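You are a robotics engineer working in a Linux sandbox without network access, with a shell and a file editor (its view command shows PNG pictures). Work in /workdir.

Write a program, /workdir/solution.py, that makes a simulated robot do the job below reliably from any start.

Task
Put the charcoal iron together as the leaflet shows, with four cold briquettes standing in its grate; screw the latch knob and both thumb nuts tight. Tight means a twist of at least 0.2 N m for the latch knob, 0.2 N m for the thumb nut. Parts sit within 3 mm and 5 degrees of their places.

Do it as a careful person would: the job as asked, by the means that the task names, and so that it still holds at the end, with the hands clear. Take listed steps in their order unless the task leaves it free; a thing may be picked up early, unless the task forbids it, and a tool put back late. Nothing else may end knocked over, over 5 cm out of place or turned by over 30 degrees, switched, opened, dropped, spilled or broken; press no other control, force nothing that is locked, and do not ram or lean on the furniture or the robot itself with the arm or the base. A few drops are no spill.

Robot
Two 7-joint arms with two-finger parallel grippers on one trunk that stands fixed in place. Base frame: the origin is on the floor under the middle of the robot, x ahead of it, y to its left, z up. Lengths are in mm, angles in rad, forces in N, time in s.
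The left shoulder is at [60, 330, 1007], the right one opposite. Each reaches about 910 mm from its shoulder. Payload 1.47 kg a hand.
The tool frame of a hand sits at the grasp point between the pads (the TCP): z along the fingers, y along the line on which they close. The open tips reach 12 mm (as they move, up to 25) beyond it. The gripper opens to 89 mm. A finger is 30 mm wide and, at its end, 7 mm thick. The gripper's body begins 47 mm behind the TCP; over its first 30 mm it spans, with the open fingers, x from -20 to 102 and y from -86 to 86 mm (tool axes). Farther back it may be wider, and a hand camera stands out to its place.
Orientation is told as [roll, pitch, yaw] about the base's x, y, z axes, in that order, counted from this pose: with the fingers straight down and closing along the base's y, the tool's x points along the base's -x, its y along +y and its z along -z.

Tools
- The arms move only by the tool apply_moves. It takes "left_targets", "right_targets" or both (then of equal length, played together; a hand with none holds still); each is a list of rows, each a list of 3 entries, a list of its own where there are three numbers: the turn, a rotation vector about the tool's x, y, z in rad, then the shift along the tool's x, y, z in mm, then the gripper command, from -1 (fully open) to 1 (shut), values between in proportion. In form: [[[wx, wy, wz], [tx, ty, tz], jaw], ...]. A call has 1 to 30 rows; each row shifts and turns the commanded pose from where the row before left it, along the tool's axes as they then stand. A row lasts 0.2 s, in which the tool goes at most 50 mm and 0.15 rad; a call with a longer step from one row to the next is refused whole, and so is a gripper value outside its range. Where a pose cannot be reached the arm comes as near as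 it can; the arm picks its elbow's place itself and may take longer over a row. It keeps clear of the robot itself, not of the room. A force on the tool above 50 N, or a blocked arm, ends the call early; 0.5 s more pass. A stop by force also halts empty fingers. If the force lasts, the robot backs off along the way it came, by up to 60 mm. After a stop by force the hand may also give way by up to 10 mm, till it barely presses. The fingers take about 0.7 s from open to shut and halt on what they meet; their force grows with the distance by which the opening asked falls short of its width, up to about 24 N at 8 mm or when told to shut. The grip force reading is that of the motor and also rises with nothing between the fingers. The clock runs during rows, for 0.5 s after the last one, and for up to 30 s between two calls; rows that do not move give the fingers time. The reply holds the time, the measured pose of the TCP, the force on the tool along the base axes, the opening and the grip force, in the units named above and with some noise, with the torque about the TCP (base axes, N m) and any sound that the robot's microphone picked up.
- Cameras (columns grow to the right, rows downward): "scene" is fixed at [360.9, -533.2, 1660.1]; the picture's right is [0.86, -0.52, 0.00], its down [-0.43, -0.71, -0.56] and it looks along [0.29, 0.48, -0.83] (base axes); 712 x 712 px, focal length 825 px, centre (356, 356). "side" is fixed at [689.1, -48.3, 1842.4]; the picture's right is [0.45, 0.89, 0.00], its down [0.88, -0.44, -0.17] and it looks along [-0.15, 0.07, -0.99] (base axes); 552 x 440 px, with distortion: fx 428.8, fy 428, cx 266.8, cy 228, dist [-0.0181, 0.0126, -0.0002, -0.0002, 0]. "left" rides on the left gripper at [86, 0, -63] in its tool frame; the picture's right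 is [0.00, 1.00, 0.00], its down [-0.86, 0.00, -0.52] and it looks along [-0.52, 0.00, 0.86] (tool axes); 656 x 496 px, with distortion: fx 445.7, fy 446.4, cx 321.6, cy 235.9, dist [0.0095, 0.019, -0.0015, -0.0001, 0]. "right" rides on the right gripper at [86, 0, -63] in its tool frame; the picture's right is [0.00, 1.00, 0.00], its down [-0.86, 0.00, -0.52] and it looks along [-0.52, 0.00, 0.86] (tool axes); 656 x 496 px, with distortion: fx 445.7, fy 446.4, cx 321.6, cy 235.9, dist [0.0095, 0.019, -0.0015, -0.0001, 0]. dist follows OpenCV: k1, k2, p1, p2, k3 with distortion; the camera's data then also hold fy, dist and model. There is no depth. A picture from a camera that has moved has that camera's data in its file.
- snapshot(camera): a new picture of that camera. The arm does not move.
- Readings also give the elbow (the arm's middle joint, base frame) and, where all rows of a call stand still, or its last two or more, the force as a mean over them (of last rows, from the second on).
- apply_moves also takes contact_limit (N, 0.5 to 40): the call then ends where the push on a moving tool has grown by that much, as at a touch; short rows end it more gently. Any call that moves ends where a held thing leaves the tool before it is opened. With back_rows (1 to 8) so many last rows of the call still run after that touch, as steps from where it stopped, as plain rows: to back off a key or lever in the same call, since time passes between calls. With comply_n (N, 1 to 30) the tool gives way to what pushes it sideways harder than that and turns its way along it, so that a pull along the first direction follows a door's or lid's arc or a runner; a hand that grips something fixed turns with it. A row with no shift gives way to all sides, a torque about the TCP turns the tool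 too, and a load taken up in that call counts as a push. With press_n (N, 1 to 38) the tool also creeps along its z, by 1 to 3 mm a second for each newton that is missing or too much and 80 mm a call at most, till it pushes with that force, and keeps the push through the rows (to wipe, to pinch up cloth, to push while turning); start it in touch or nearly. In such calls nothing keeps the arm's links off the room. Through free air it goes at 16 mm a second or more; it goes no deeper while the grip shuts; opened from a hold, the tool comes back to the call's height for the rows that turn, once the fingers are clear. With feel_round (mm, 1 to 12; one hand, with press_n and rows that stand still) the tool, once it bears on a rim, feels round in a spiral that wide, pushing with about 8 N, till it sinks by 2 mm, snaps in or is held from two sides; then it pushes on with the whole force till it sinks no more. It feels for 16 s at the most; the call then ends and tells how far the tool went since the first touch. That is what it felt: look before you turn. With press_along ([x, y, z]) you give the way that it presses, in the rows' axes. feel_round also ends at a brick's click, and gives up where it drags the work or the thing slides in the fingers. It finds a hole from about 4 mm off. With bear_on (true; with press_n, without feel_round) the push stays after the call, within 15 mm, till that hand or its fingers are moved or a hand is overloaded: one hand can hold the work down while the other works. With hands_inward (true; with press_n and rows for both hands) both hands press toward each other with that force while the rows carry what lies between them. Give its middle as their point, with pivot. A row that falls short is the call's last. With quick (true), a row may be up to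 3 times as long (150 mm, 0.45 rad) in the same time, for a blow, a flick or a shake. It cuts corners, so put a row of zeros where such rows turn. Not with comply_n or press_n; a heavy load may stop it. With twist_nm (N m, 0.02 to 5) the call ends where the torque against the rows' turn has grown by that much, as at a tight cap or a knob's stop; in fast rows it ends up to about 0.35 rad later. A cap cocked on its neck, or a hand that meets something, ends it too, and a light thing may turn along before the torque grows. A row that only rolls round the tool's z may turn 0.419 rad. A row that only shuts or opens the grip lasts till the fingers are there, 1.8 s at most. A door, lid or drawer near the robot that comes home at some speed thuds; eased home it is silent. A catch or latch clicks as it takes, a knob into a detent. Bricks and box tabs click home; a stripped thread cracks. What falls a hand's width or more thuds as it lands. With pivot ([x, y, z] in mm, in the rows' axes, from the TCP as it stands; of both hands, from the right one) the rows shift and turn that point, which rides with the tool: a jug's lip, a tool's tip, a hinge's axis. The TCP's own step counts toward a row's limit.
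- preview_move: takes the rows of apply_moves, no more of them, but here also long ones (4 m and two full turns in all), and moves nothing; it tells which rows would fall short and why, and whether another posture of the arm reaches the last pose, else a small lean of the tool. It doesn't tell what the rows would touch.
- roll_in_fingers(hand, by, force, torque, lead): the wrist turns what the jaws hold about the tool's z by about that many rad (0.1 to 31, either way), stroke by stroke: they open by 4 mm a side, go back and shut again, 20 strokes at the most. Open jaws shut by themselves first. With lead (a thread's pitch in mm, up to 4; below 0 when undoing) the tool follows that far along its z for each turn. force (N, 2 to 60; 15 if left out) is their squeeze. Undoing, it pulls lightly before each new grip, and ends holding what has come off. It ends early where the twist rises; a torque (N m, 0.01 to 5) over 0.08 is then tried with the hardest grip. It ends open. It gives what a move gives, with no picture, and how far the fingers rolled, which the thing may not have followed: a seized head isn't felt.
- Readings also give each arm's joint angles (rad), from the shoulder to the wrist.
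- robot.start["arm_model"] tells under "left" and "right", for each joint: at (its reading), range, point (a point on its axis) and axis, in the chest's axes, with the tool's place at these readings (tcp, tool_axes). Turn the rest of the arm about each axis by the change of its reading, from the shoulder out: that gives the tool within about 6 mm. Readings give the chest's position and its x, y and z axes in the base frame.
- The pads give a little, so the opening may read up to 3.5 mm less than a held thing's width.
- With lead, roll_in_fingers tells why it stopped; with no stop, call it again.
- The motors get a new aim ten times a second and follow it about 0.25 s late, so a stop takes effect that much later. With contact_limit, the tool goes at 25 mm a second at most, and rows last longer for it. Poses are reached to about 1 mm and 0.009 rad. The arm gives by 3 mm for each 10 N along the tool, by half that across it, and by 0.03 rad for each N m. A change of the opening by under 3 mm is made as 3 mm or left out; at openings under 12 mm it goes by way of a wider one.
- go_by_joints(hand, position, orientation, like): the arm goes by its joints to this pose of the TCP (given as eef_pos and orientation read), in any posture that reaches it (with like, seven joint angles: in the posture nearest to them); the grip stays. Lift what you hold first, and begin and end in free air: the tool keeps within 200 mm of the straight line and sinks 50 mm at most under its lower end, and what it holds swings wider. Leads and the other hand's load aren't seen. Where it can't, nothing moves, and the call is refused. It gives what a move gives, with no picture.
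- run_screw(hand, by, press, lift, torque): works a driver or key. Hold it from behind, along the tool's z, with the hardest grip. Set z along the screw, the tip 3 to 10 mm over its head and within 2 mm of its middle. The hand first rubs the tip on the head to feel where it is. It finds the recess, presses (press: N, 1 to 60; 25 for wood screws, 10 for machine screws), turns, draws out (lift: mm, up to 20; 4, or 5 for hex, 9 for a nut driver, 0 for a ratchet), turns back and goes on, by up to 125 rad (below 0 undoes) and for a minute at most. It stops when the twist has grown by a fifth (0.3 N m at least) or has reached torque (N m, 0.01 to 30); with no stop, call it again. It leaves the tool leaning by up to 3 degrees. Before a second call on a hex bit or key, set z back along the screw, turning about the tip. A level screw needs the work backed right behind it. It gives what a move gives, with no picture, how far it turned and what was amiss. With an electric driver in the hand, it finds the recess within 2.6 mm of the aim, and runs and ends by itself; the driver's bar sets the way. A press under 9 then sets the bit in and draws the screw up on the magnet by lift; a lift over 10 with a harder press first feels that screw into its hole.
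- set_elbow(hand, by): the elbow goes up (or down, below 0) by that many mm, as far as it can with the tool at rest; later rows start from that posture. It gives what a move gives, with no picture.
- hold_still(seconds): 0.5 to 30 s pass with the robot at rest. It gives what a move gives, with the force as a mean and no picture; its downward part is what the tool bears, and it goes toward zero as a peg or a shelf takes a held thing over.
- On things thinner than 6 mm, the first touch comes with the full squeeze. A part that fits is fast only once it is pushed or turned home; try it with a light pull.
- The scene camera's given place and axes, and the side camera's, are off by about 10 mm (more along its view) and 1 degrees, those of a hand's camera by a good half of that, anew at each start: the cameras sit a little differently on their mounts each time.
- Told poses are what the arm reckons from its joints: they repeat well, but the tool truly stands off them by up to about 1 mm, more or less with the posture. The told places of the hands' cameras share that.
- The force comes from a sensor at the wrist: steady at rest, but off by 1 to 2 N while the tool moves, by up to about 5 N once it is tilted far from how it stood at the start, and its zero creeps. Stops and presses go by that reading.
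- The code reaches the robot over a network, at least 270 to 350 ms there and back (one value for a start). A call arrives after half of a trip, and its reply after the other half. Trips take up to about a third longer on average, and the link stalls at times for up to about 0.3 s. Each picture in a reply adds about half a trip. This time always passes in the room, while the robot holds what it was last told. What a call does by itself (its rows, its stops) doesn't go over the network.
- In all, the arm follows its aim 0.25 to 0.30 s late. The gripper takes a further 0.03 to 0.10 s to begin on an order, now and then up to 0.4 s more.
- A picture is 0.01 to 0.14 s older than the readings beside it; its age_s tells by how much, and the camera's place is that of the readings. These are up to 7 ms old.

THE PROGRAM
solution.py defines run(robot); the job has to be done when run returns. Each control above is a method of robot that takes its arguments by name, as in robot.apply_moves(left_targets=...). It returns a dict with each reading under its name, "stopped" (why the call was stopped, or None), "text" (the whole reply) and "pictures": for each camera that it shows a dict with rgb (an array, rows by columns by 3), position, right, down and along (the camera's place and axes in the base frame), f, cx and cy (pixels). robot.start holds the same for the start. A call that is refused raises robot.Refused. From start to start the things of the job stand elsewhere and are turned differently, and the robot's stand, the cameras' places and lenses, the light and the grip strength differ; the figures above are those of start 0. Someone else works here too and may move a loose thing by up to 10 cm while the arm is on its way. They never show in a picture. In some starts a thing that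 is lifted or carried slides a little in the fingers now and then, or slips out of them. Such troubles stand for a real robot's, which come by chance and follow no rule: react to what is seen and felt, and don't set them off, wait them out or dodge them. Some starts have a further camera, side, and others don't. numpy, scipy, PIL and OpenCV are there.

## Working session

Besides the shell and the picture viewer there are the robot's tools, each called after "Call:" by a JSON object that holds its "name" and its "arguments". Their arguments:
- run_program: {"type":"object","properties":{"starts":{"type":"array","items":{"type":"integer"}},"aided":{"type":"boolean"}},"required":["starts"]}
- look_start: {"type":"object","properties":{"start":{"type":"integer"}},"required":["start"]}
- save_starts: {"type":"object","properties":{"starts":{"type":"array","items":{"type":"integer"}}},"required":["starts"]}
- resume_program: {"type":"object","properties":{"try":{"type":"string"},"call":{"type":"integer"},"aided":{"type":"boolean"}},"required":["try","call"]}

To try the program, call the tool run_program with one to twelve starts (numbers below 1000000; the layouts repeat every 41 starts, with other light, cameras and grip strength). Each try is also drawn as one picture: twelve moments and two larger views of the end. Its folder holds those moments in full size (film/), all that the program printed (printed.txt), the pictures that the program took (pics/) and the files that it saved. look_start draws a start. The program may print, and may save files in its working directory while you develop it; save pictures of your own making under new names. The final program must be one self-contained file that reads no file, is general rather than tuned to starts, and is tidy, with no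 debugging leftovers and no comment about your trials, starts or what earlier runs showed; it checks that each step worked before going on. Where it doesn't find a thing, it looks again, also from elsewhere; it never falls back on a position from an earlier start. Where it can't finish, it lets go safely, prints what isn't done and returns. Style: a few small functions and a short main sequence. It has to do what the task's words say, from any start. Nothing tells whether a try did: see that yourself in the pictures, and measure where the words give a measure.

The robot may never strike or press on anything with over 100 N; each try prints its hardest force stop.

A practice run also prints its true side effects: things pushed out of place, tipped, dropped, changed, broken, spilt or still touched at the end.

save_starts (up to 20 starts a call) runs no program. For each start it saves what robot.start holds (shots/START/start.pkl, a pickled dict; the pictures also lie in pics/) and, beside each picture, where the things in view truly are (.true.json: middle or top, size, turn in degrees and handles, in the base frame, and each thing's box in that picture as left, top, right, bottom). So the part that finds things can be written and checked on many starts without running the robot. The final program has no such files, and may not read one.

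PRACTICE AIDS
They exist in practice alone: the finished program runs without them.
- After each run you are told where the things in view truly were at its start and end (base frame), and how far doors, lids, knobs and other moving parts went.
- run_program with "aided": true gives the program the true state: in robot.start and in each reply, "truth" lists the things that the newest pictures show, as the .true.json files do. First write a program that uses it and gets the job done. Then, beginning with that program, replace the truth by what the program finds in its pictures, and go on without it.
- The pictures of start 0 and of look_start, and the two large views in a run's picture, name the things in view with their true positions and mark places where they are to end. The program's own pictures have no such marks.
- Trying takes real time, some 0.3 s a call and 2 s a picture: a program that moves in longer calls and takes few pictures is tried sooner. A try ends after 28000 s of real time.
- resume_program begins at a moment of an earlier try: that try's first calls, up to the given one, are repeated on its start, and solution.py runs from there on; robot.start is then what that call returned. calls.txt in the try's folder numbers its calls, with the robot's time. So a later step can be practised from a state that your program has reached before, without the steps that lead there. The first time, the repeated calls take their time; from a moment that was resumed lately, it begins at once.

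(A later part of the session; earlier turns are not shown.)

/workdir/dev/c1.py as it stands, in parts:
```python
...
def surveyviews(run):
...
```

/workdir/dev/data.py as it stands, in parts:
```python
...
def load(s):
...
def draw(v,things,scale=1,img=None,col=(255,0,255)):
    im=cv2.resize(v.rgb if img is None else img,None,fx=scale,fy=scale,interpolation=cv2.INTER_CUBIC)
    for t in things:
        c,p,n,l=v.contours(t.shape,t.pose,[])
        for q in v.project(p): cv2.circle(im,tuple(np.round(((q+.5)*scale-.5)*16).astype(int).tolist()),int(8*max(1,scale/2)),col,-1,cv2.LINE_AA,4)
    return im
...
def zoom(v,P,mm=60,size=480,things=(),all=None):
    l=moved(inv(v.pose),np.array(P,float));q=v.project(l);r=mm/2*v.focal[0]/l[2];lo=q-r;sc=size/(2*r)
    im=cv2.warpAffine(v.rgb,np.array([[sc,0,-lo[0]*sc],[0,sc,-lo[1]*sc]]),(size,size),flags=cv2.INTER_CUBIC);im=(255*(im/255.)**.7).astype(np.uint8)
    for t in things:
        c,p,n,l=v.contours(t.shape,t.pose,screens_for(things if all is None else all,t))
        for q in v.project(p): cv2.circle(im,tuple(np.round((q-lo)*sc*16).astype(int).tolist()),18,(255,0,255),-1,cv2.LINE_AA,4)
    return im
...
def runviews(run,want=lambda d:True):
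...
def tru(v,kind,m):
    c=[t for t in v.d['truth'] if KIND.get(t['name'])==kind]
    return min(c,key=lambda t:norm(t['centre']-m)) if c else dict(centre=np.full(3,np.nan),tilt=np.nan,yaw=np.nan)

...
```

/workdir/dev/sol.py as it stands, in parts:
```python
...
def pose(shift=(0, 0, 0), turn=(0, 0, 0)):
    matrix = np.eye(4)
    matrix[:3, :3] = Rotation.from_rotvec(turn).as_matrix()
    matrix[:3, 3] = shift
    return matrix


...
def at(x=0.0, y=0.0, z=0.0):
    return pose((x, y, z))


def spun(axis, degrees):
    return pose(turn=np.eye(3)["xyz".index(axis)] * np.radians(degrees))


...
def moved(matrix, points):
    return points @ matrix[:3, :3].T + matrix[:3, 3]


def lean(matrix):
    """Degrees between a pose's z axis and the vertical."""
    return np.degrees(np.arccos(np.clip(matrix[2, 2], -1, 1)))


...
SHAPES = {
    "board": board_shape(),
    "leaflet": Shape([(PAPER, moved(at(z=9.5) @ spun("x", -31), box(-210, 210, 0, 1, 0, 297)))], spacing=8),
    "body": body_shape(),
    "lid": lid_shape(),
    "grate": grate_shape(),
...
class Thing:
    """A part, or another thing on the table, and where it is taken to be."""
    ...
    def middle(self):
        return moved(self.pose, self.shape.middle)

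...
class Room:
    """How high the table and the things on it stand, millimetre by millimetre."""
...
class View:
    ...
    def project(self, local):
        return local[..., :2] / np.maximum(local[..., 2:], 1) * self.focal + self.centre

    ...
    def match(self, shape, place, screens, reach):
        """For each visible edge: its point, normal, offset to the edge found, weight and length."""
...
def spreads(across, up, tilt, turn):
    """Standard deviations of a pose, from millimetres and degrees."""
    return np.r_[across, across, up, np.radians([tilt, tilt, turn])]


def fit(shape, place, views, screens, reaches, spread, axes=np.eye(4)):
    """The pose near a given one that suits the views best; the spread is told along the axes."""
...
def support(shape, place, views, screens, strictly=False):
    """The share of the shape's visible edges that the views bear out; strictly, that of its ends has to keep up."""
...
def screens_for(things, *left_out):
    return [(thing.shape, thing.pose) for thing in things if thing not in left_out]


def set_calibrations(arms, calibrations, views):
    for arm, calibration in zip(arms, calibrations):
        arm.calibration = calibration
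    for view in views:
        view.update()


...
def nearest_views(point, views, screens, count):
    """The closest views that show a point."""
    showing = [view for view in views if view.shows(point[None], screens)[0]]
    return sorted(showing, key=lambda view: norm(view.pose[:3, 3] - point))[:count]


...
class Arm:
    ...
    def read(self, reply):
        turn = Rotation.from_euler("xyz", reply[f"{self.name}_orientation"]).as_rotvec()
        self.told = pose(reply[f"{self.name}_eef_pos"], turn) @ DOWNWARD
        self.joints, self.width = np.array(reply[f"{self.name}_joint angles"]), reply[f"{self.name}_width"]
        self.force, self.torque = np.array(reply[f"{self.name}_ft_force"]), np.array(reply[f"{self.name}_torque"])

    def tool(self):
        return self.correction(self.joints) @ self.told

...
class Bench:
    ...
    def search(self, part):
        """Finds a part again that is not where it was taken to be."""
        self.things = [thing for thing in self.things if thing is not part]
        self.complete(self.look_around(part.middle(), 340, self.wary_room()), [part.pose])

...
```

```bash
cd /workdir; sed -n 604,646p runs/039_start221/log.txt | cut -c1-260; sed -n 817,850p runs/039_start207/log.txt | cut -c1-220
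```

```text
[482 927s] < sits True
[482 927s] ==== STEP 10 handle try 0 real 1203
[482 927s] > pick handle right cost0.0 w28 at[ 580.4 -340.1  762.7] lean0 grasp[-0.  0. 29.] tilt-0
[483 931s]  . go_by l 0  p [ 299.3  479.4 1089.1] w 88.8 F [ 0.5  0.6 -0.4] Tz 0.01 G 0.0   
[484 932s]  . apply r 2  p [ 299.5 -480.3 1090.1] w 39.2 F [0.4 0.1 1.1] Tz 0.0 G 0.1   
[485 935s]  . go_by r 0  p [ 468.8 -451.2  992.7] w 39.2 F [0.5 0.2 1.3] Tz 0.0 G 0.1   
[486 937s]  . go_by r 0  p [ 580.4 -340.4  830.9] w 39.2 F [0.2 0.3 1.3] Tz -0.01 G 0.1   
[488 939s]  . snap right 89
[488 939s]  ? ELSEWHERE handle [592.0, -269.0, 763.0] 0 -90.0 72
[488 939s]  = refit handle q0.57 moved [11.7 19.9  0. ] est[ 592.1 -320.2  762.7] lean0.0 err[  0.1 -51.2  -0.3] tilt0 dyaw-0.2
[489 940s]  . apply r 1  p [ 592.2 -321.   821.3] w 39.2 F [0.3 0.  1. ] Tz 0.01 G 0.0   
[490 943s]  . apply r 9 {'contact_limit': 6} p [ 591.8 -321.5  781. ] w 39.2 F [0.3 0.1 0.9] Tz 0.0 G 0.1   
[491 944s]  . apply r 2  p [ 591.7 -321.5  780.9] w 28.0 F [0.2 0.1 1. ] Tz 0.01 G 27.2   
[492 946s]  . apply r 5  p [ 591.7 -321.3  831.1] w 28.0 F [0.3 0.1 0.5] Tz 0.01 G 28.0   
[492 946s]  > check_load 
[494 948s]   . snap right 90
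[494 948s]  < check_load slid[-0.2 -0.2 -0.1 -0.   0.1 -0.2] q0.44 est[ 592.4 -319.4  812.7] lean0.1 err[ -0.6 -50.4  -0.3] tilt0 dyaw-0.3
[494 948s] > insert 
[494 948s]  > carry 
[495 950s]   . go_by r 0  p [ 566.7 -321.5  871.8] w 28.0 F [0.4 0.4 1. ] Tz 0.0 G 28.2   
[496 952s]   . go_by r 0  p [ 464.9  -21.4 1005.2] w 28.0 F [0.2 0.  0.5] Tz 0.0 G 27.6   
[497 954s]   . go_by r 0  p [464.7 -20.6 965.4] w 28.0 F [0.3 0.3 0.6] Tz 0.0 G 27.8   
[497 954s]  > check_load 
[499 956s]   . snap right 91
[499 956s]  < check_load slid[-0.3 -0.  -0.2  0.   0.2  0. ] q0.42 est[464.8 -18.7 947. ] lean0.4 err[ -0.2 -50.7   0. ] tilt0 dyaw0.1
[499 956s]  = refit lid q0.69 moved [ 0.  -0.3  0.1] est[464.6 -50.3 871. ] lean0.0 err[-0.4 -1.3 -0. ] tilt0 dyaw0.0
[499 956s]  > lower 
[500 958s]   . apply r 2 {'contact_limit': 8} p [465.  -21.4 955.3] w 28.0 F [0.2 0.  0.6] Tz 0.01 G 28.0   
[501 959s]   . apply r 6 {'contact_limit': 4} p [465.1 -20.9 947.9] w 28.0 F [0.1 0.3 0.5] Tz 0.0 G 27.9 STOP stopped in row 5 (right hand): the force on the tool changed by as much as was asked; the commanded pose now lies on the row's line, as far along as t
[502 961s]   . apply r 4 {'press_n': 6, 'comply_n': 2} p [465.  -20.9 946.8] w 28.0 F [0.8 0.1 4.5] Tz -0.03 G 27.7   
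[503 967s]   . apply r 4 {'press_n': 6, 'feel_round': 4} p [464.5 -21.4 920.8] w 28.0 F [0.4 0.1 0.7] Tz 0.0 G 28.3 STOP stopped in row 4 (right hand): it sank and bears again, or is held from two sides; the commanded pose is now the measured one  
[504 970s]   . apply r 9 {'press_n': 6, 'comply_n': 2} p [464.7 -21.6 916. ] w 28.0 F [-0.2 -0.4  3.7] Tz 0.03 G 27.6   
[504 970s]  < lower True off[-0.   1.   0.7]
[504 970s]  > release 
[505 971s]   . apply r 2  p [464.7 -21.7 914.2] w 36.4 F [ 0.2 -0.1  1.1] Tz 0.01 G 0.0   
[506 973s]   . apply r 5  p [464.7 -21.5 964.7] w 36.4 F [0.4 0.2 1.4] Tz 0.0 G 0.1   
[506 973s] > sits 
[507 975s]  . apply r 2  p [464.6 -21.5 964.5] w 88.4 F [0.4 0.1 1.1] Tz 0.0 G 0.0   
[508 976s]  . go_by r 0  p [ 465.2   -0.  1065.4] w 88.4 F [ 0.3 -0.1  1.4] Tz 0.0 G 0.0   
[510 977s]  . snap right 92
[510 977s]  ? ELSEWHERE handle [358.0, -6.0, 763.0] 0 -105.0 172
[511 980s]  . go_by r 0  p [ 472.6  -14.6 1062.9] w 88.4 F [ 0.4 -0.1  1.3] Tz 0.01 G 0.1   
[512 983s]  . go_by r 0  p [ 481.7  -29.7 1064.6] w 88.4 F [ 0.7 -0.3  1.1] Tz -0.01 G 0.0   
[654 1343s]   . snap right 108
[654 1343s]  < check_load slid[ 0.7 -0.1  0.7 -0.1 -0.2 -0. ] q0.23 est[ 321.9 -351.4  797.4] lean27.8 err[-2.1 -0.4  1.4] tilt0
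[654 1343s] > insert 
[654 1343s]  > carry 
[655 1347s]   . go_by r 0  p [ 520.4 -137.4  996.9] w 27.9 F [ 0.1  0.2 -1. ] Tz 0.01 G 27.8   
[655 1347s]  > check_load 
[657 1348s]   . snap right 109
[657 1348s]  < check_load slid[  5.8   0.3   0.5   0.1 -16.7  -0. ] q0.30 est[ 514.  -132.1  974.2] lean17.0 err[-0.  -1.1  1.2] tilt28
[657 1348s]  = refit lid q0.57 moved [0.  0.4 0. ] est[515.2 -98.4 871.1] lean0.0 err[ 0.2 -0.4  0.1] tilt0 dyaw-0.3
[657 1348s]  > lower 
[658 1351s]   . apply r 8 {'contact_limit': 8} p [ 516.  -131.9  957.3] w 27.9 F [ 0.2  0.5 -0.8] Tz -0.02 G 27.7   
[659 1353s]   . apply r 6 {'contact_limit': 4} p [ 516.7 -132.2  954. ] w 27.9 F [0.3 0.2 0.2] Tz -0.02 G 28.1 STOP stopped in row 4 (right hand): the force on the tool changed by as much as was asked; the commanded pose
[660 1355s]   . apply r 4 {'press_n': 6, 'comply_n': 2} p [ 517.2 -132.   953.9] w 27.9 F [-1.1 -1.   6. ] Tz -0.03 G 28.4   
[661 1359s]   . apply r 4 {'press_n': 6, 'feel_round': 4} p [ 516.  -133.8  948.8] w 27.9 F [0.9 0.8 0.2] Tz -0.03 G 27.9 STOP stopped in row 4 (right hand): it sank and bears again, or is held from two sides; the comman
[661 1359s]  < lower False off[ 0.4 -1.   2.6]
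[662 1361s]  . apply r 5  p [ 515.7 -133.7  999.6] w 27.9 F [ 0.2  0.4 -1. ] Tz -0.02 G 27.8   
[662 1361s]  > check_load 
[664 1363s]   . snap right 110
[664 1363s]  < check_load slid[-1.4  0.  -1.6 -0.1  0.1  0.1] q0.52 est[ 514.1 -132.6  973. ] lean0.9 err[-0.9 -0.6  1. ] tilt0
[664 1363s]  = refit lid q0.45 moved [-0.2  0.4 -0. ] est[515.  -98.4 871. ] lean0.0 err[ 0.  -0.4  0. ] tilt0 dyaw-0.3
[664 1363s]  > lower 
[665 1366s]   . apply r 8 {'contact_limit': 8} p [ 515.9 -132.4  959.4] w 27.9 F [ 0.3  0.4 -0.7] Tz -0.02 G 28.1   
[666 1368s]   . apply r 6 {'contact_limit': 4} p [ 516.8 -132.9  952.6] w 27.9 F [ 0.2  0.5 -0.8] Tz -0.02 G 28.4 STOP stopped in row 5 (right hand): the force on the tool changed by as much as was asked; the commanded p
[667 1369s]   . apply r 4 {'press_n': 6, 'comply_n': 2} p [ 516.2 -133.2  949.6] w 27.9 F [-2.1 -3.2  6.3] Tz -0.02 G 28.5   
[667 1369s]  < lower True off[-0.3 -0.2  1.5]
[667 1369s]  > release 
[668 1371s]   . apply r 2  p [ 516.2 -133.2  949.6] w 34.9 F [ 0.2  0.3 -0.4] Tz 0.0 G 0.0   
[669 1373s]   . apply r 5  p [ 515.5 -132.5  995.6] w 34.9 F [ 0.1  0.2 -0.3] Tz 0.0 G 0.0   
[669 1373s] > sits 
[670 1375s]  . apply r 2  p [ 515.9 -132.5  995.5] w 88.8 F [ 0.1  0.3 -0.4] Tz -0.01 G 0.0   
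[671 1377s]  . go_by r 0  p [ 509.3 -125.9 1059.4] w 88.8 F [ 0.4  0.4 -0.3] Tz 0.02 G 0.1   
[673 1378s]  . snap right 111
[674 1381s]  . go_by r 0  p [ 516.9 -130.5 1057.3] w 88.8 F [ 0.2  0.1 -0.4] Tz 0.0 G 0.0   
[675 1384s]  . go_by r 0  p [ 522.4 -130.2 1059.3] w 88.8 F [ 0.4  0.8 -0.3] Tz -0.01 G 0.1   
```

```bash
cd /workdir/dev; cat > v1.py <<'E'
from c1 import *
V=list(runviews('039_start221',lambda d:d['k'] in(89,90,91)))
ims=[]
for v in V:
    th=[t for t in v.things if t.kind=='handle'] if not v.d['load'] else [Thing('handle',v.tool@inv(v.d['load'][1]))]
    ims.append(cv2.resize(draw(v,th),(492,372)))
arms,views,T=surveyviews('039_start207');D=pickle.load(open('/workdir/runs/039_start207/views.pkl','rb'))['views']
cal={d['name']:d['cal'] for d in D[26:]};set_calibrations(arms.values(),[cal[n] for n in arms],views)
nut=[Thing(*x) for x in D[27]['things'] if x[0]=='nut'][1]
near=nearest_views(nut.middle()+(0,0,10),views,[],5)
row=np.hstack([zoom(v,nut.middle(),70,246,[nut]) for v in near]+[zoom(next(runviews('039_start207',lambda d:d['k']==107)),nut.middle(),70,246,[nut])])
cv2.imwrite('/workdir/view/a.png',np.vstack([np.hstack(ims),row])[...,::-1])
room=Room(740,[Thing(*x) for x in D[27]['things'] if x[0]!='nut'])
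for g in [at(324,-351,740),at(324,-351,754)@spun('y',180),nut.pose]:
    p=fit(nut.shape,g,near,[],(5,4,3,3),spreads(5,4,12,12));print(moved(p,nut.shape.middle),lean(p),support(nut.shape,p,near,[]))
E
python3 v1.py; cat /tmp/c6a.txt /tmp/c6b.txt | awk 'NF>8'
```

```text
039_start220 66s 0.77 0.75 16 [ 0.1 -0.1 -0.1]
039_start208 66s 0.71 0.72 16 [ 0.   0.4 -0.5]
032_start139 70s 0.79 0.76 16 [ 0.1  0.2 -0. ]
039_start221 84s 0.77 0.77 16 [ 0.1 -0.  -0.3]
039_start219 66s 0.71 0.67 16 [ 0.4  0.4 -0.3]
039_start214 64s 0.65 0.66 16 [ 0.1 -0.7 -0.1]
039_start211 64s 0.74 0.72 16 [-0.5  0.5  0. ]
039_start207 66s 0.70 0.71 16 [-0.4 -0.7  0.2] nut 2.4 26~0Traceback (most recent call last):
  File "/workdir/dev/v1.py", line 12, in <module>
    cv2.imwrite('/workdir/view/a.png',np.vstack([np.hstack(ims),row])[...,::-1])
                                      ~~~~~~~~~^^^^^^^^^^^^^^^^^^^^^^
    return _nx.concatenate(arrs, 0, dtype=dtype, casting=casting)
           ~~~~~~~~~~~~~~~^^^^^^^^^^^^^^^^^^^^^^^^^^^^^^^^^^^^^^^
ValueError: all the input array dimensions except for the concatenation axis must match exactly, but along dimension 1, the array at index 0 has size 1476 and the array at index 1 has size 1230
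```

View /workdir/view/a.png

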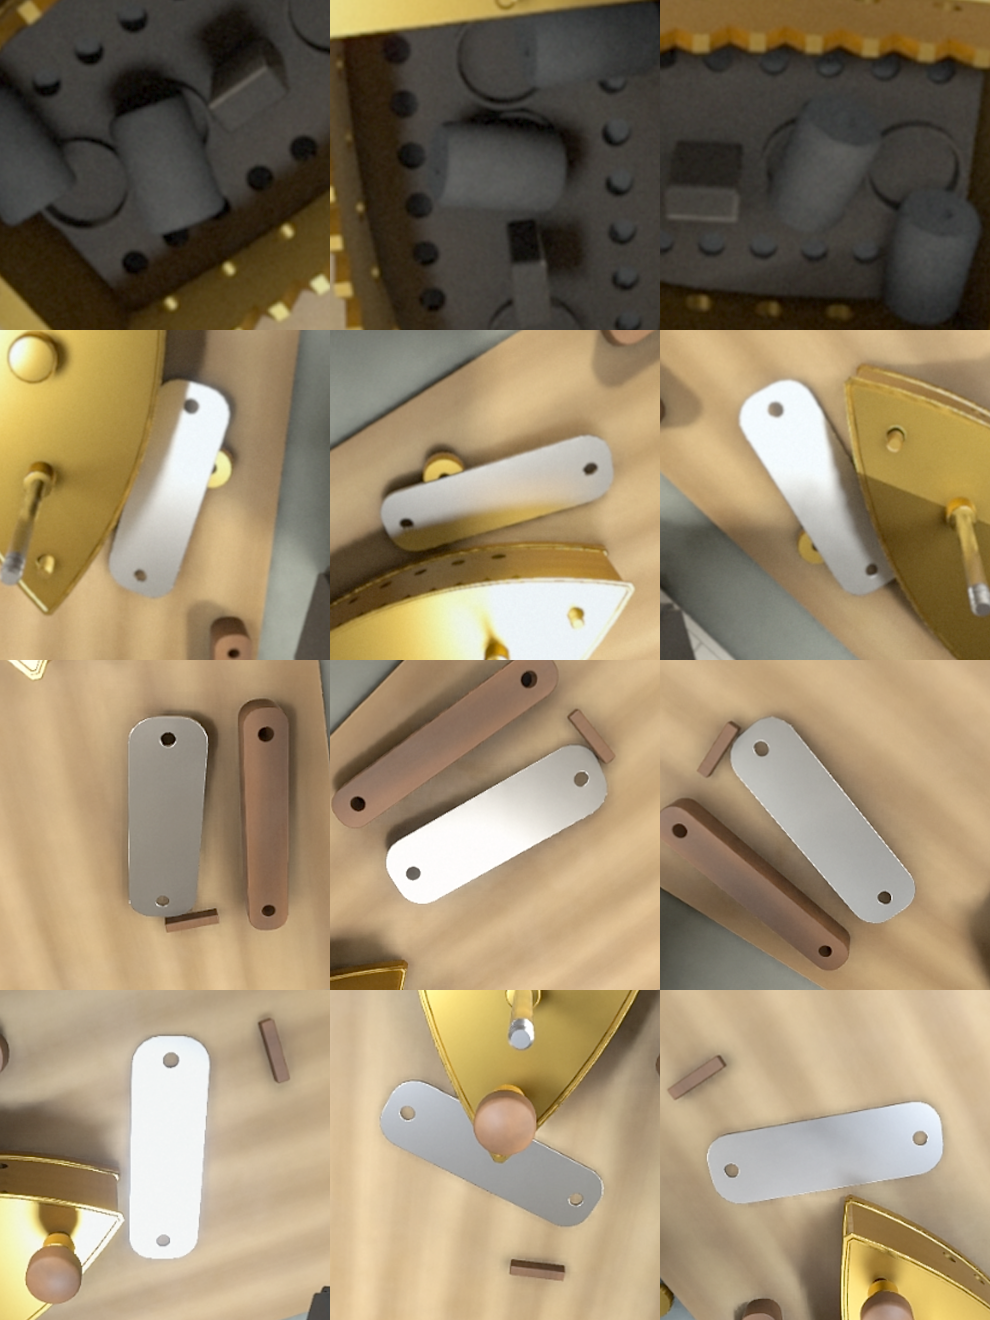

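```bash
cd /workdir/dev; sed -i 's|^cv2.imwrite.*|row=np.pad(row,((0,0),(0,1476-row.shape[1]),(0,0)));cv2.imwrite("/workdir/view/v1.png",np.vstack([np.hstack(ims),row])[...,::-1])|' v1.py; python3 v1.py
```

```text
[ 323.25 -351.53  747.67] 3.400103138323354 0.7168837684198861
[ 322.99 -351.35  749.56] 160.95362322650408 0.5271078144516896
[ 321.59 -351.6   746.82] 26.085778392379805 0.7210622183952176
```

View /workdir/view/v1.png

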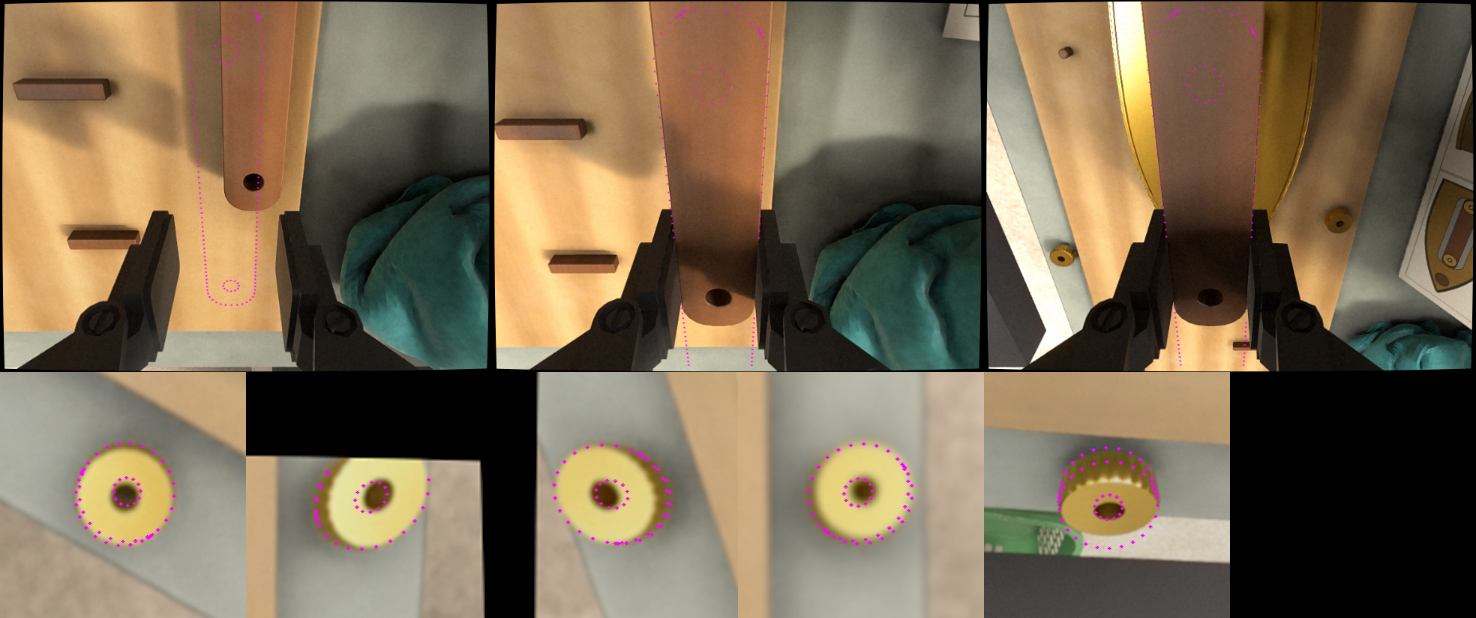

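```bash
cd /workdir/dev; cat > e1.py <<'E'
"offline: whole/ends support of shield and handle in pick views and held views; true and shifted lengthwise"
from c1 import *
import re
def both(shape,place,views,screens):
    found,expected=np.zeros(2),np.array([40.,20.])
    for view in views:
        points,normals,offsets,weights,lengths=view.match(shape,place,screens,3)
        lw=view.project(points+place[:3,0]@view.pose[:3,:3])-view.project(points)
        lengths=np.c_[lengths,lengths*(lw*normals).sum(1)**2/(lw**2).sum(1)]
        found+=(weights*np.exp(-.5*(offsets/1.1)**2))@lengths;expected+=lengths.sum(0)
    return np.r_[found/expected,expected[1]]
out=[]
for run in sys.argv[1:]:
    L=open(f'/workdir/runs/{run}/log.txt').read().split('\n');want={};mode=None
    for i,l in enumerate(L):
        m=re.search(r'> pick (\w+)',l)
        if m: mode='pick';kind=m[1]
        m=re.search(r'\. snap \w+ (\d+)',l)
        if m and mode and kind in('shield','handle','grate','lid'): want[int(m[1])]=('pick',kind);mode=None
        elif m and '> check_load' in L[i-1] and kind in('shield','handle','grate','lid'): want[int(m[1])]=('held',kind)
        elif m: mode=None
    for v in runviews(run,lambda d:d['k'] in want):
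        mode,kind=want[v.k];sh=SHAPES[kind]
        if mode=='pick':
            t=[t for t in v.things if t.kind==kind][0];p=t.pose;sc=screens_for(v.things,t);sp=spreads(3,.4,.2,4)
        else: p=v.tool@inv(v.d['load'][1]);sc=[];sp=spreads(1,1,1,1)
        row=[]
        for dx in (0,25,-25,50,-50):
            q=fit(sh,p@at(dx),[v],sc,(12,8,5,3,3),sp);e=norm(moved(q,sh.middle)-tru(v,kind,moved(q,sh.middle))['centre']);row.append(np.r_[e,both(sh,q,[v],sc)])
        out.append((run,v.k,mode,kind,np.array(row)))
pickle.dump(out,open('/tmp/e1.pkl','wb'))
E
timeout 550 python3 e1.py $(grep '039\|031\|038\|027' /tmp/runs.txt); python3 - <<'E'
import pickle,numpy as np
np.set_printoptions(precision=2,suppress=True,linewidth=200)
out=pickle.load(open('/tmp/e1.pkl','rb'))
for kind in('shield','handle','grate','lid'):
  for mode in('pick','held'):
    R=[(r,k,a) for r,k,m,kk,a in out if m==mode and kk==kind]
    good=np.array([a[0] for r,k,a in R if a[0,0]<4]);bad=np.array([x for r,k,a in R for x in a if x[0]>12])
    P=[0,5,25,50];Q=[50,90,97,100]
    print(kind,mode,len(good),'true whole',np.percentile(good[:,1],P),'ends',np.percentile(good[:,2],P),'exp',np.percentile(good[:,3],P).round(),'| false whole',np.percentile(bad[:,1],Q),'ends',np.percentile(bad[:,2],Q))
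E
```

```text
shield pick 58 true whole [0.1  0.54 0.73 0.8 ] ends [0.21 0.43 0.56 0.66] exp [106. 152. 211. 241.] | false whole [0.38 0.59 0.65 0.71] ends [0.02 0.1  0.14 0.29]
shield held 85 true whole [0.16 0.34 0.47 0.55] ends [0.04 0.07 0.14 0.3 ] exp [ 96. 106. 175. 382.] | false whole [0.29 0.5  0.58 0.71] ends [0.01 0.05 0.09 0.18]
handle pick 45 true whole [0.67 0.75 0.8  0.84] ends [0.48 0.53 0.64 0.7 ] exp [113. 150. 170. 183.] | false whole [0.49 0.71 0.74 0.77] ends [0.03 0.08 0.11 0.17]
handle held 75 true whole [0.51 0.55 0.7  0.72] ends [0.09 0.18 0.28 0.39] exp [ 60.  90. 104. 138.] | false whole [0.38 0.7  0.76 0.89] ends [0.02 0.09 0.12 0.3 ]
grate pick 30 true whole [0.49 0.5  0.56 0.58] ends [0.42 0.44 0.52 0.54] exp [1288. 1291. 1328. 1352.] | false whole [0.11 0.16 0.21 0.24] ends [0.12 0.19 0.24 0.29]
grate held 57 true whole [0.2  0.45 0.49 0.57] ends [0.25 0.41 0.47 0.51] exp [1130. 1137. 1187. 1220.] | false whole [0.11 0.17 0.22 0.32] ends [0.1  0.17 0.23 0.3 ]
lid pick 37 true whole [0.48 0.51 0.55 0.56] ends [0.37 0.42 0.47 0.5 ] exp [1099. 1167. 1236. 1282.] | false whole [0.12 0.15 0.18 0.2 ] ends [0.04 0.07 0.08 0.11]
lid held 65 true whole [0.23 0.29 0.39 0.46] ends [0.13 0.21 0.29 0.32] exp [267. 332. 408. 528.] | false whole [0.17 0.23 0.26 0.29] ends [0.07 0.11 0.15 0.23]
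```

```bash
cd /workdir/dev; python3 - <<'E'
import re,glob,collections,numpy as np
np.set_printoptions(precision=2,suppress=True,linewidth=200)
Q=collections.defaultdict(list)
for run in open('/tmp/runs.txt').read().split():
    L=open(f'/workdir/runs/{run}/log.txt').read().split('\n');on=False
    for l in L:
        m=re.search(r'> pick (\w+).*lean(\d+)',l)
        if m: on=True;l0=int(m[2])
        m=re.search(r'= refit (\w+) q(\S+) moved \[(.*?)\] est.*lean(\S+) err\[(.*?)\] tilt(\d+)',l)
        if m and on:
            on=False;e=np.linalg.norm(np.array(m[5].split(),float));mv=np.linalg.norm(np.array(m[3].split(),float));ln,tl=float(m[4]),int(m[6])
            dt=min(abs(ln-tl),abs(180-ln-tl)) if m[1] in('briquette','pillar','shield','handle') else abs(ln-tl)
            Q[m[1]].append((float(m[2]),e,dt,mv,run,l0,tl))
for k,R in Q.items():
    ok=[r for r in R if r[1]<4 and r[2]<7];print(k,len(ok),np.percentile([r[0] for r in ok],[0,1,3,10,50]))
    print('   low ok',[(r[0],r[4][4:],r[5]) for r in ok if r[0]<.42])
    print('   wrong',[(r[0],round(r[1]),r[4][4:],r[5],r[6]) for r in R if r not in ok and r[0]>.17])
print('leaning nuts',[(r[0],r[5],r[6]) for r in Q['nut'] if 5<r[5]<80 or 5<r[6]<80])
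E
```

```text
grate 83 [0.43 0.46 0.48 0.5  0.57]
   low ok []
   wrong [(0.43, 4, 'start132', 0, 0), (0.47, 4, 'start132', 0, 0)]
briquette 290 [0.17 0.33 0.42 0.54 0.67]
   low ok [(0.23, 'start100', 90), (0.17, 'start110', 90), (0.4, 'start94', 90), (0.31, 'start94', 90), (0.37, 'start108', 90), (0.4, 'start108', 0), (0.39, 'start112', 90), (0.33, 'start124', 90)]
   wrong []
lid 86 [0.39 0.47 0.49 0.52 0.56]
   low ok [(0.39, 'start21', 0)]
   wrong []
knob 71 [0.51 0.54 0.57 0.59 0.66]
   low ok []
   wrong [(0.23, 5, 'start94', 0, 180)]
shield 93 [0.28 0.32 0.5  0.65 0.79]
   low ok [(0.32, 'start10', 0), (0.28, 'start170', 14)]
   wrong [(0.29, 7, 'start10', 0, 10), (0.42, 389, 'start69', 16, 160), (0.51, 7, 'start137', 13, 0), (0.23, 11, 'start168', 7, 173), (0.27, 5, 'start168', 7, 173)]
pillar 101 [0.43 0.47 0.51 0.56 0.65]
   low ok []
   wrong [(0.24, 576, 'start111', 83, 180), (0.23, 576, 'start111', 96, 180), (0.26, 580, 'start111', 96, 180)]
handle 58 [0.71 0.73 0.75 0.78 0.84]
   low ok []
   wrong [(0.57, 51, 'start221', 0, 0)]
nut 76 [0.41 0.42 0.47 0.52 0.64]
   low ok [(0.41, 'start217', 30)]
   wrong [(0.65, 1, 'start17', 59, 48), (0.67, 1, 'start112', 58, 51), (0.57, 1, 'start89', 61, 52), (0.64, 1, 'start99', 56, 48), (0.31, 2, 'start207', 27, 0), (0.56, 1, 'start214', 0, 180)]
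leaning nuts [(0.65, 59, 48), (0.52, 30, 27), (0.62, 31, 27), (0.5, 28, 28), (0.72, 31, 27), (0.67, 58, 51), (0.64, 30, 28), (0.57, 61, 52), (0.72, 61, 55), (0.64, 56, 48), (0.31, 27, 0), (0.46, 32, 27), (0.41, 30, 27), (0.48, 30, 27)]
```

```bash
cd /workdir; n=$(grep -n 'nut slipped' runs/039_start214/log.txt | head -1 | cut -d: -f1); sed -n "$((n-8)),\$p" runs/039_start214/log.txt | grep -v 'go_by\|apply\|snap' | cut -c1-200 | head -90
```

```text
[676 1419s]  = refit nut q0.68 moved [-0.1 -0.5 -0. ] est[471.9 210.8 758.5] lean0.0 err[-0.1 -1.2 -0.5] tilt0
[680 1428s] ! SETBACK pick the nut slipped out
[680 1428s] ==== STEP 12 nut try 1 real 2208
[680 1428s] > recover 
[681 1430s]  > search 
[693 1448s]   = candidates nut [(0.75, '[511.5 194.9 758.5]', 0)]
[693 1448s] > check_iron 
[700 1459s]  = refit lid q0.67 moved [-0.  -0.  -0.2] est[465.4  50.2 870.7] lean0.3 err[-0.6 -0.8 -0.3] tilt0 dyaw-0.0
[700 1459s] > pick nut left cost3.7 w27 at[511.5 194.9 758.5] lean0 grasp[-7.   0.  32.1] tilt-0
[707 1471s]  = refit nut q0.56 moved [ 0.1  0.7 -0. ] est[511.6 195.5 758.5] lean0.0 err[ 0.6 -0.5 -0.5] tilt180
[711 1482s]  > check_load 
[713 1483s]  < check_load slid[ 0.1 -0.1 -2.7 -0.1 -0.1  0. ] q0.44 est[512.4 195.7 864.1] lean0.2 err[-0.6 -0.3 -2.9] tilt180
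[713 1483s] > insert 
[713 1483s]  > carry 
[717 1494s]  > check_load 
[719 1495s]  < check_load slid[ 0.3 -0.2 -0.2 -0.  -0.  -0. ] q0.62 est[465.7  16.2 971.8] lean0.2 err[-0.3  0.2 -3.2] tilt180
[719 1495s]  = refit lid q0.69 moved [-0.1 -0.3 -0. ] est[465.3  49.9 870.8] lean0.0 err[-0.7 -1.1 -0.2] tilt0 dyaw0.0
[719 1495s]  > lower 
[721 1500s]  < lower True off[-0.3  0.6 -3. ]
[721 1500s]  > release 
[723 1504s] > sits 
[731 1515s]  = refit lid q0.63 moved [ 0.1 -0.6  0. ] est[465.5  49.6 870.9] lean0.3 err[-0.5 -1.4 -0.1] tilt0 dyaw-0.0
[731 1515s]  = refit nut q0.53 moved [0.1 0.3 3.5] est[465.5  16.  918.6] lean0.3 err[-0.5 -0.  -3.4] tilt180
[731 1515s]  = refit nut q0.57 moved [0.1 0.1 1.5] est[465.5  15.7 920. ] lean0.2 err[-0.5 -0.3 -2. ] tilt180
[731 1515s]  = refit nut q0.58 moved [ 0.  -0.1 -0.7] est[465.4  15.5 921.4] lean0.2 err[-0.6 -0.5 -0.6] tilt180
[731 1515s] < sits True
[731 1515s] > screw 
[736 1525s]  = refit nut q0.49 moved [ 1.2  0.7 -0.2] est[466.7  16.6 921. ] lean0.0 err[ 0.7  0.6 -1. ] tilt180
[737 1529s]  > tighten 85.0
[764 1652s]   > greatest_twist 
[782 1672s]   < greatest_twist 0.28
[797 1740s]   > greatest_twist 
[815 1759s]   < greatest_twist 0.3
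[815 1759s]  < tighten 0.3
[817 1762s]  > sits 
[821 1768s]   ? ELSEWHERE nut [466.0, 17.0, 915.0] 180 178.0 6
[825 1774s]   = refit lid q0.52 moved [ 0.5 -0.9 -0.3] est[466.   49.4 870.5] lean0.2 err[-0.  -1.6 -0.5] tilt0 dyaw0.0
[825 1774s]   = refit nut q0.60 moved [-0.1  0.4 -2. ] est[465.9  15.6 912.6] lean2.1 err[-0.1 -1.4 -2.4] tilt180
[825 1774s]  < sits True
[825 1774s] > clear_hands 
```

```bash
cd /workdir/dev; python3 - <<'E'
import pickle,numpy as np
for run in open('/tmp/runs.txt').read().split():
    V=pickle.load(open(f'/workdir/runs/{run}/views.pkl','rb'))['views']
    last=[(t['name'],t['tilt']) for t in V[-1]['truth'] if t['name'] not in('iron leaflet',) and t['tilt']>2]
    inv=[k for k,v in enumerate(V) if any(t['name']=='thumb nut' and t['tilt']>150 for t in v['truth'])]
    if last or inv: print(run,last,'inverted nut in views',inv[:1],inv[-1:],len(V))
E
cat > v2.py <<'E'
from c1 import *
L=open('/workdir/runs/039_start214/log.txt').read().split('\n');ks=[int(l.split()[-1]) for l in L if '. snap' in l and 680<int(l[1:].split()[0])<732];print(ks)
V=list(runviews('039_start214',lambda d:d['k'] in ks));ims=[]
for v in V:
    t=[t for t in v.d['truth'] if t['name']=='thumb nut' and t['tilt']>150]
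    if t: ims.append(zoom(v,t[0]['centre'],60,300))
ims+=[ims[0]*0]*(10-len(ims))
cv2.imwrite("/workdir/view/v2.png",np.vstack([np.hstack(ims[:5]),np.hstack(ims[5:10])])[...,::-1])
E
python3 v2.py
```

```text
026_start11 [('latch knob', 90), ('thumb nut', 59)] inverted nut in views [] [] 159
026_start2 [('charcoal briquette', 180), ('charcoal briquette', 180)] inverted nut in views [] [] 115
026_start21 [('charcoal briquette', 180)] inverted nut in views [] [] 107
026_start26 [('charcoal briquette', 180), ('charcoal briquette', 180), ('charcoal briquette', 180)] inverted nut in views [] [] 115
026_start4 [('handle pillar', 180), ('thumb nut', 28)] inverted nut in views [] [] 198
027_start10 [('handle pillar', 180)] inverted nut in views [] [] 185
027_start11 [('thumb nut', 55)] inverted nut in views [] [] 227
027_start16 [('charcoal briquette', 180)] inverted nut in views [] [] 102
027_start4 [('handle pillar', 180)] inverted nut in views [] [] 102
027_start6 [('charcoal briquette', 180)] inverted nut in views [] [] 102
[103, 104, 105, 106, 107, 108, 109, 110, 111, 112]Traceback (most recent call last):
  File "<stdin>", line 3, in <module>
FileNotFoundError: [Errno 2] No such file or directory: '/workdir/runs/029_start41/views.pkl'
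```

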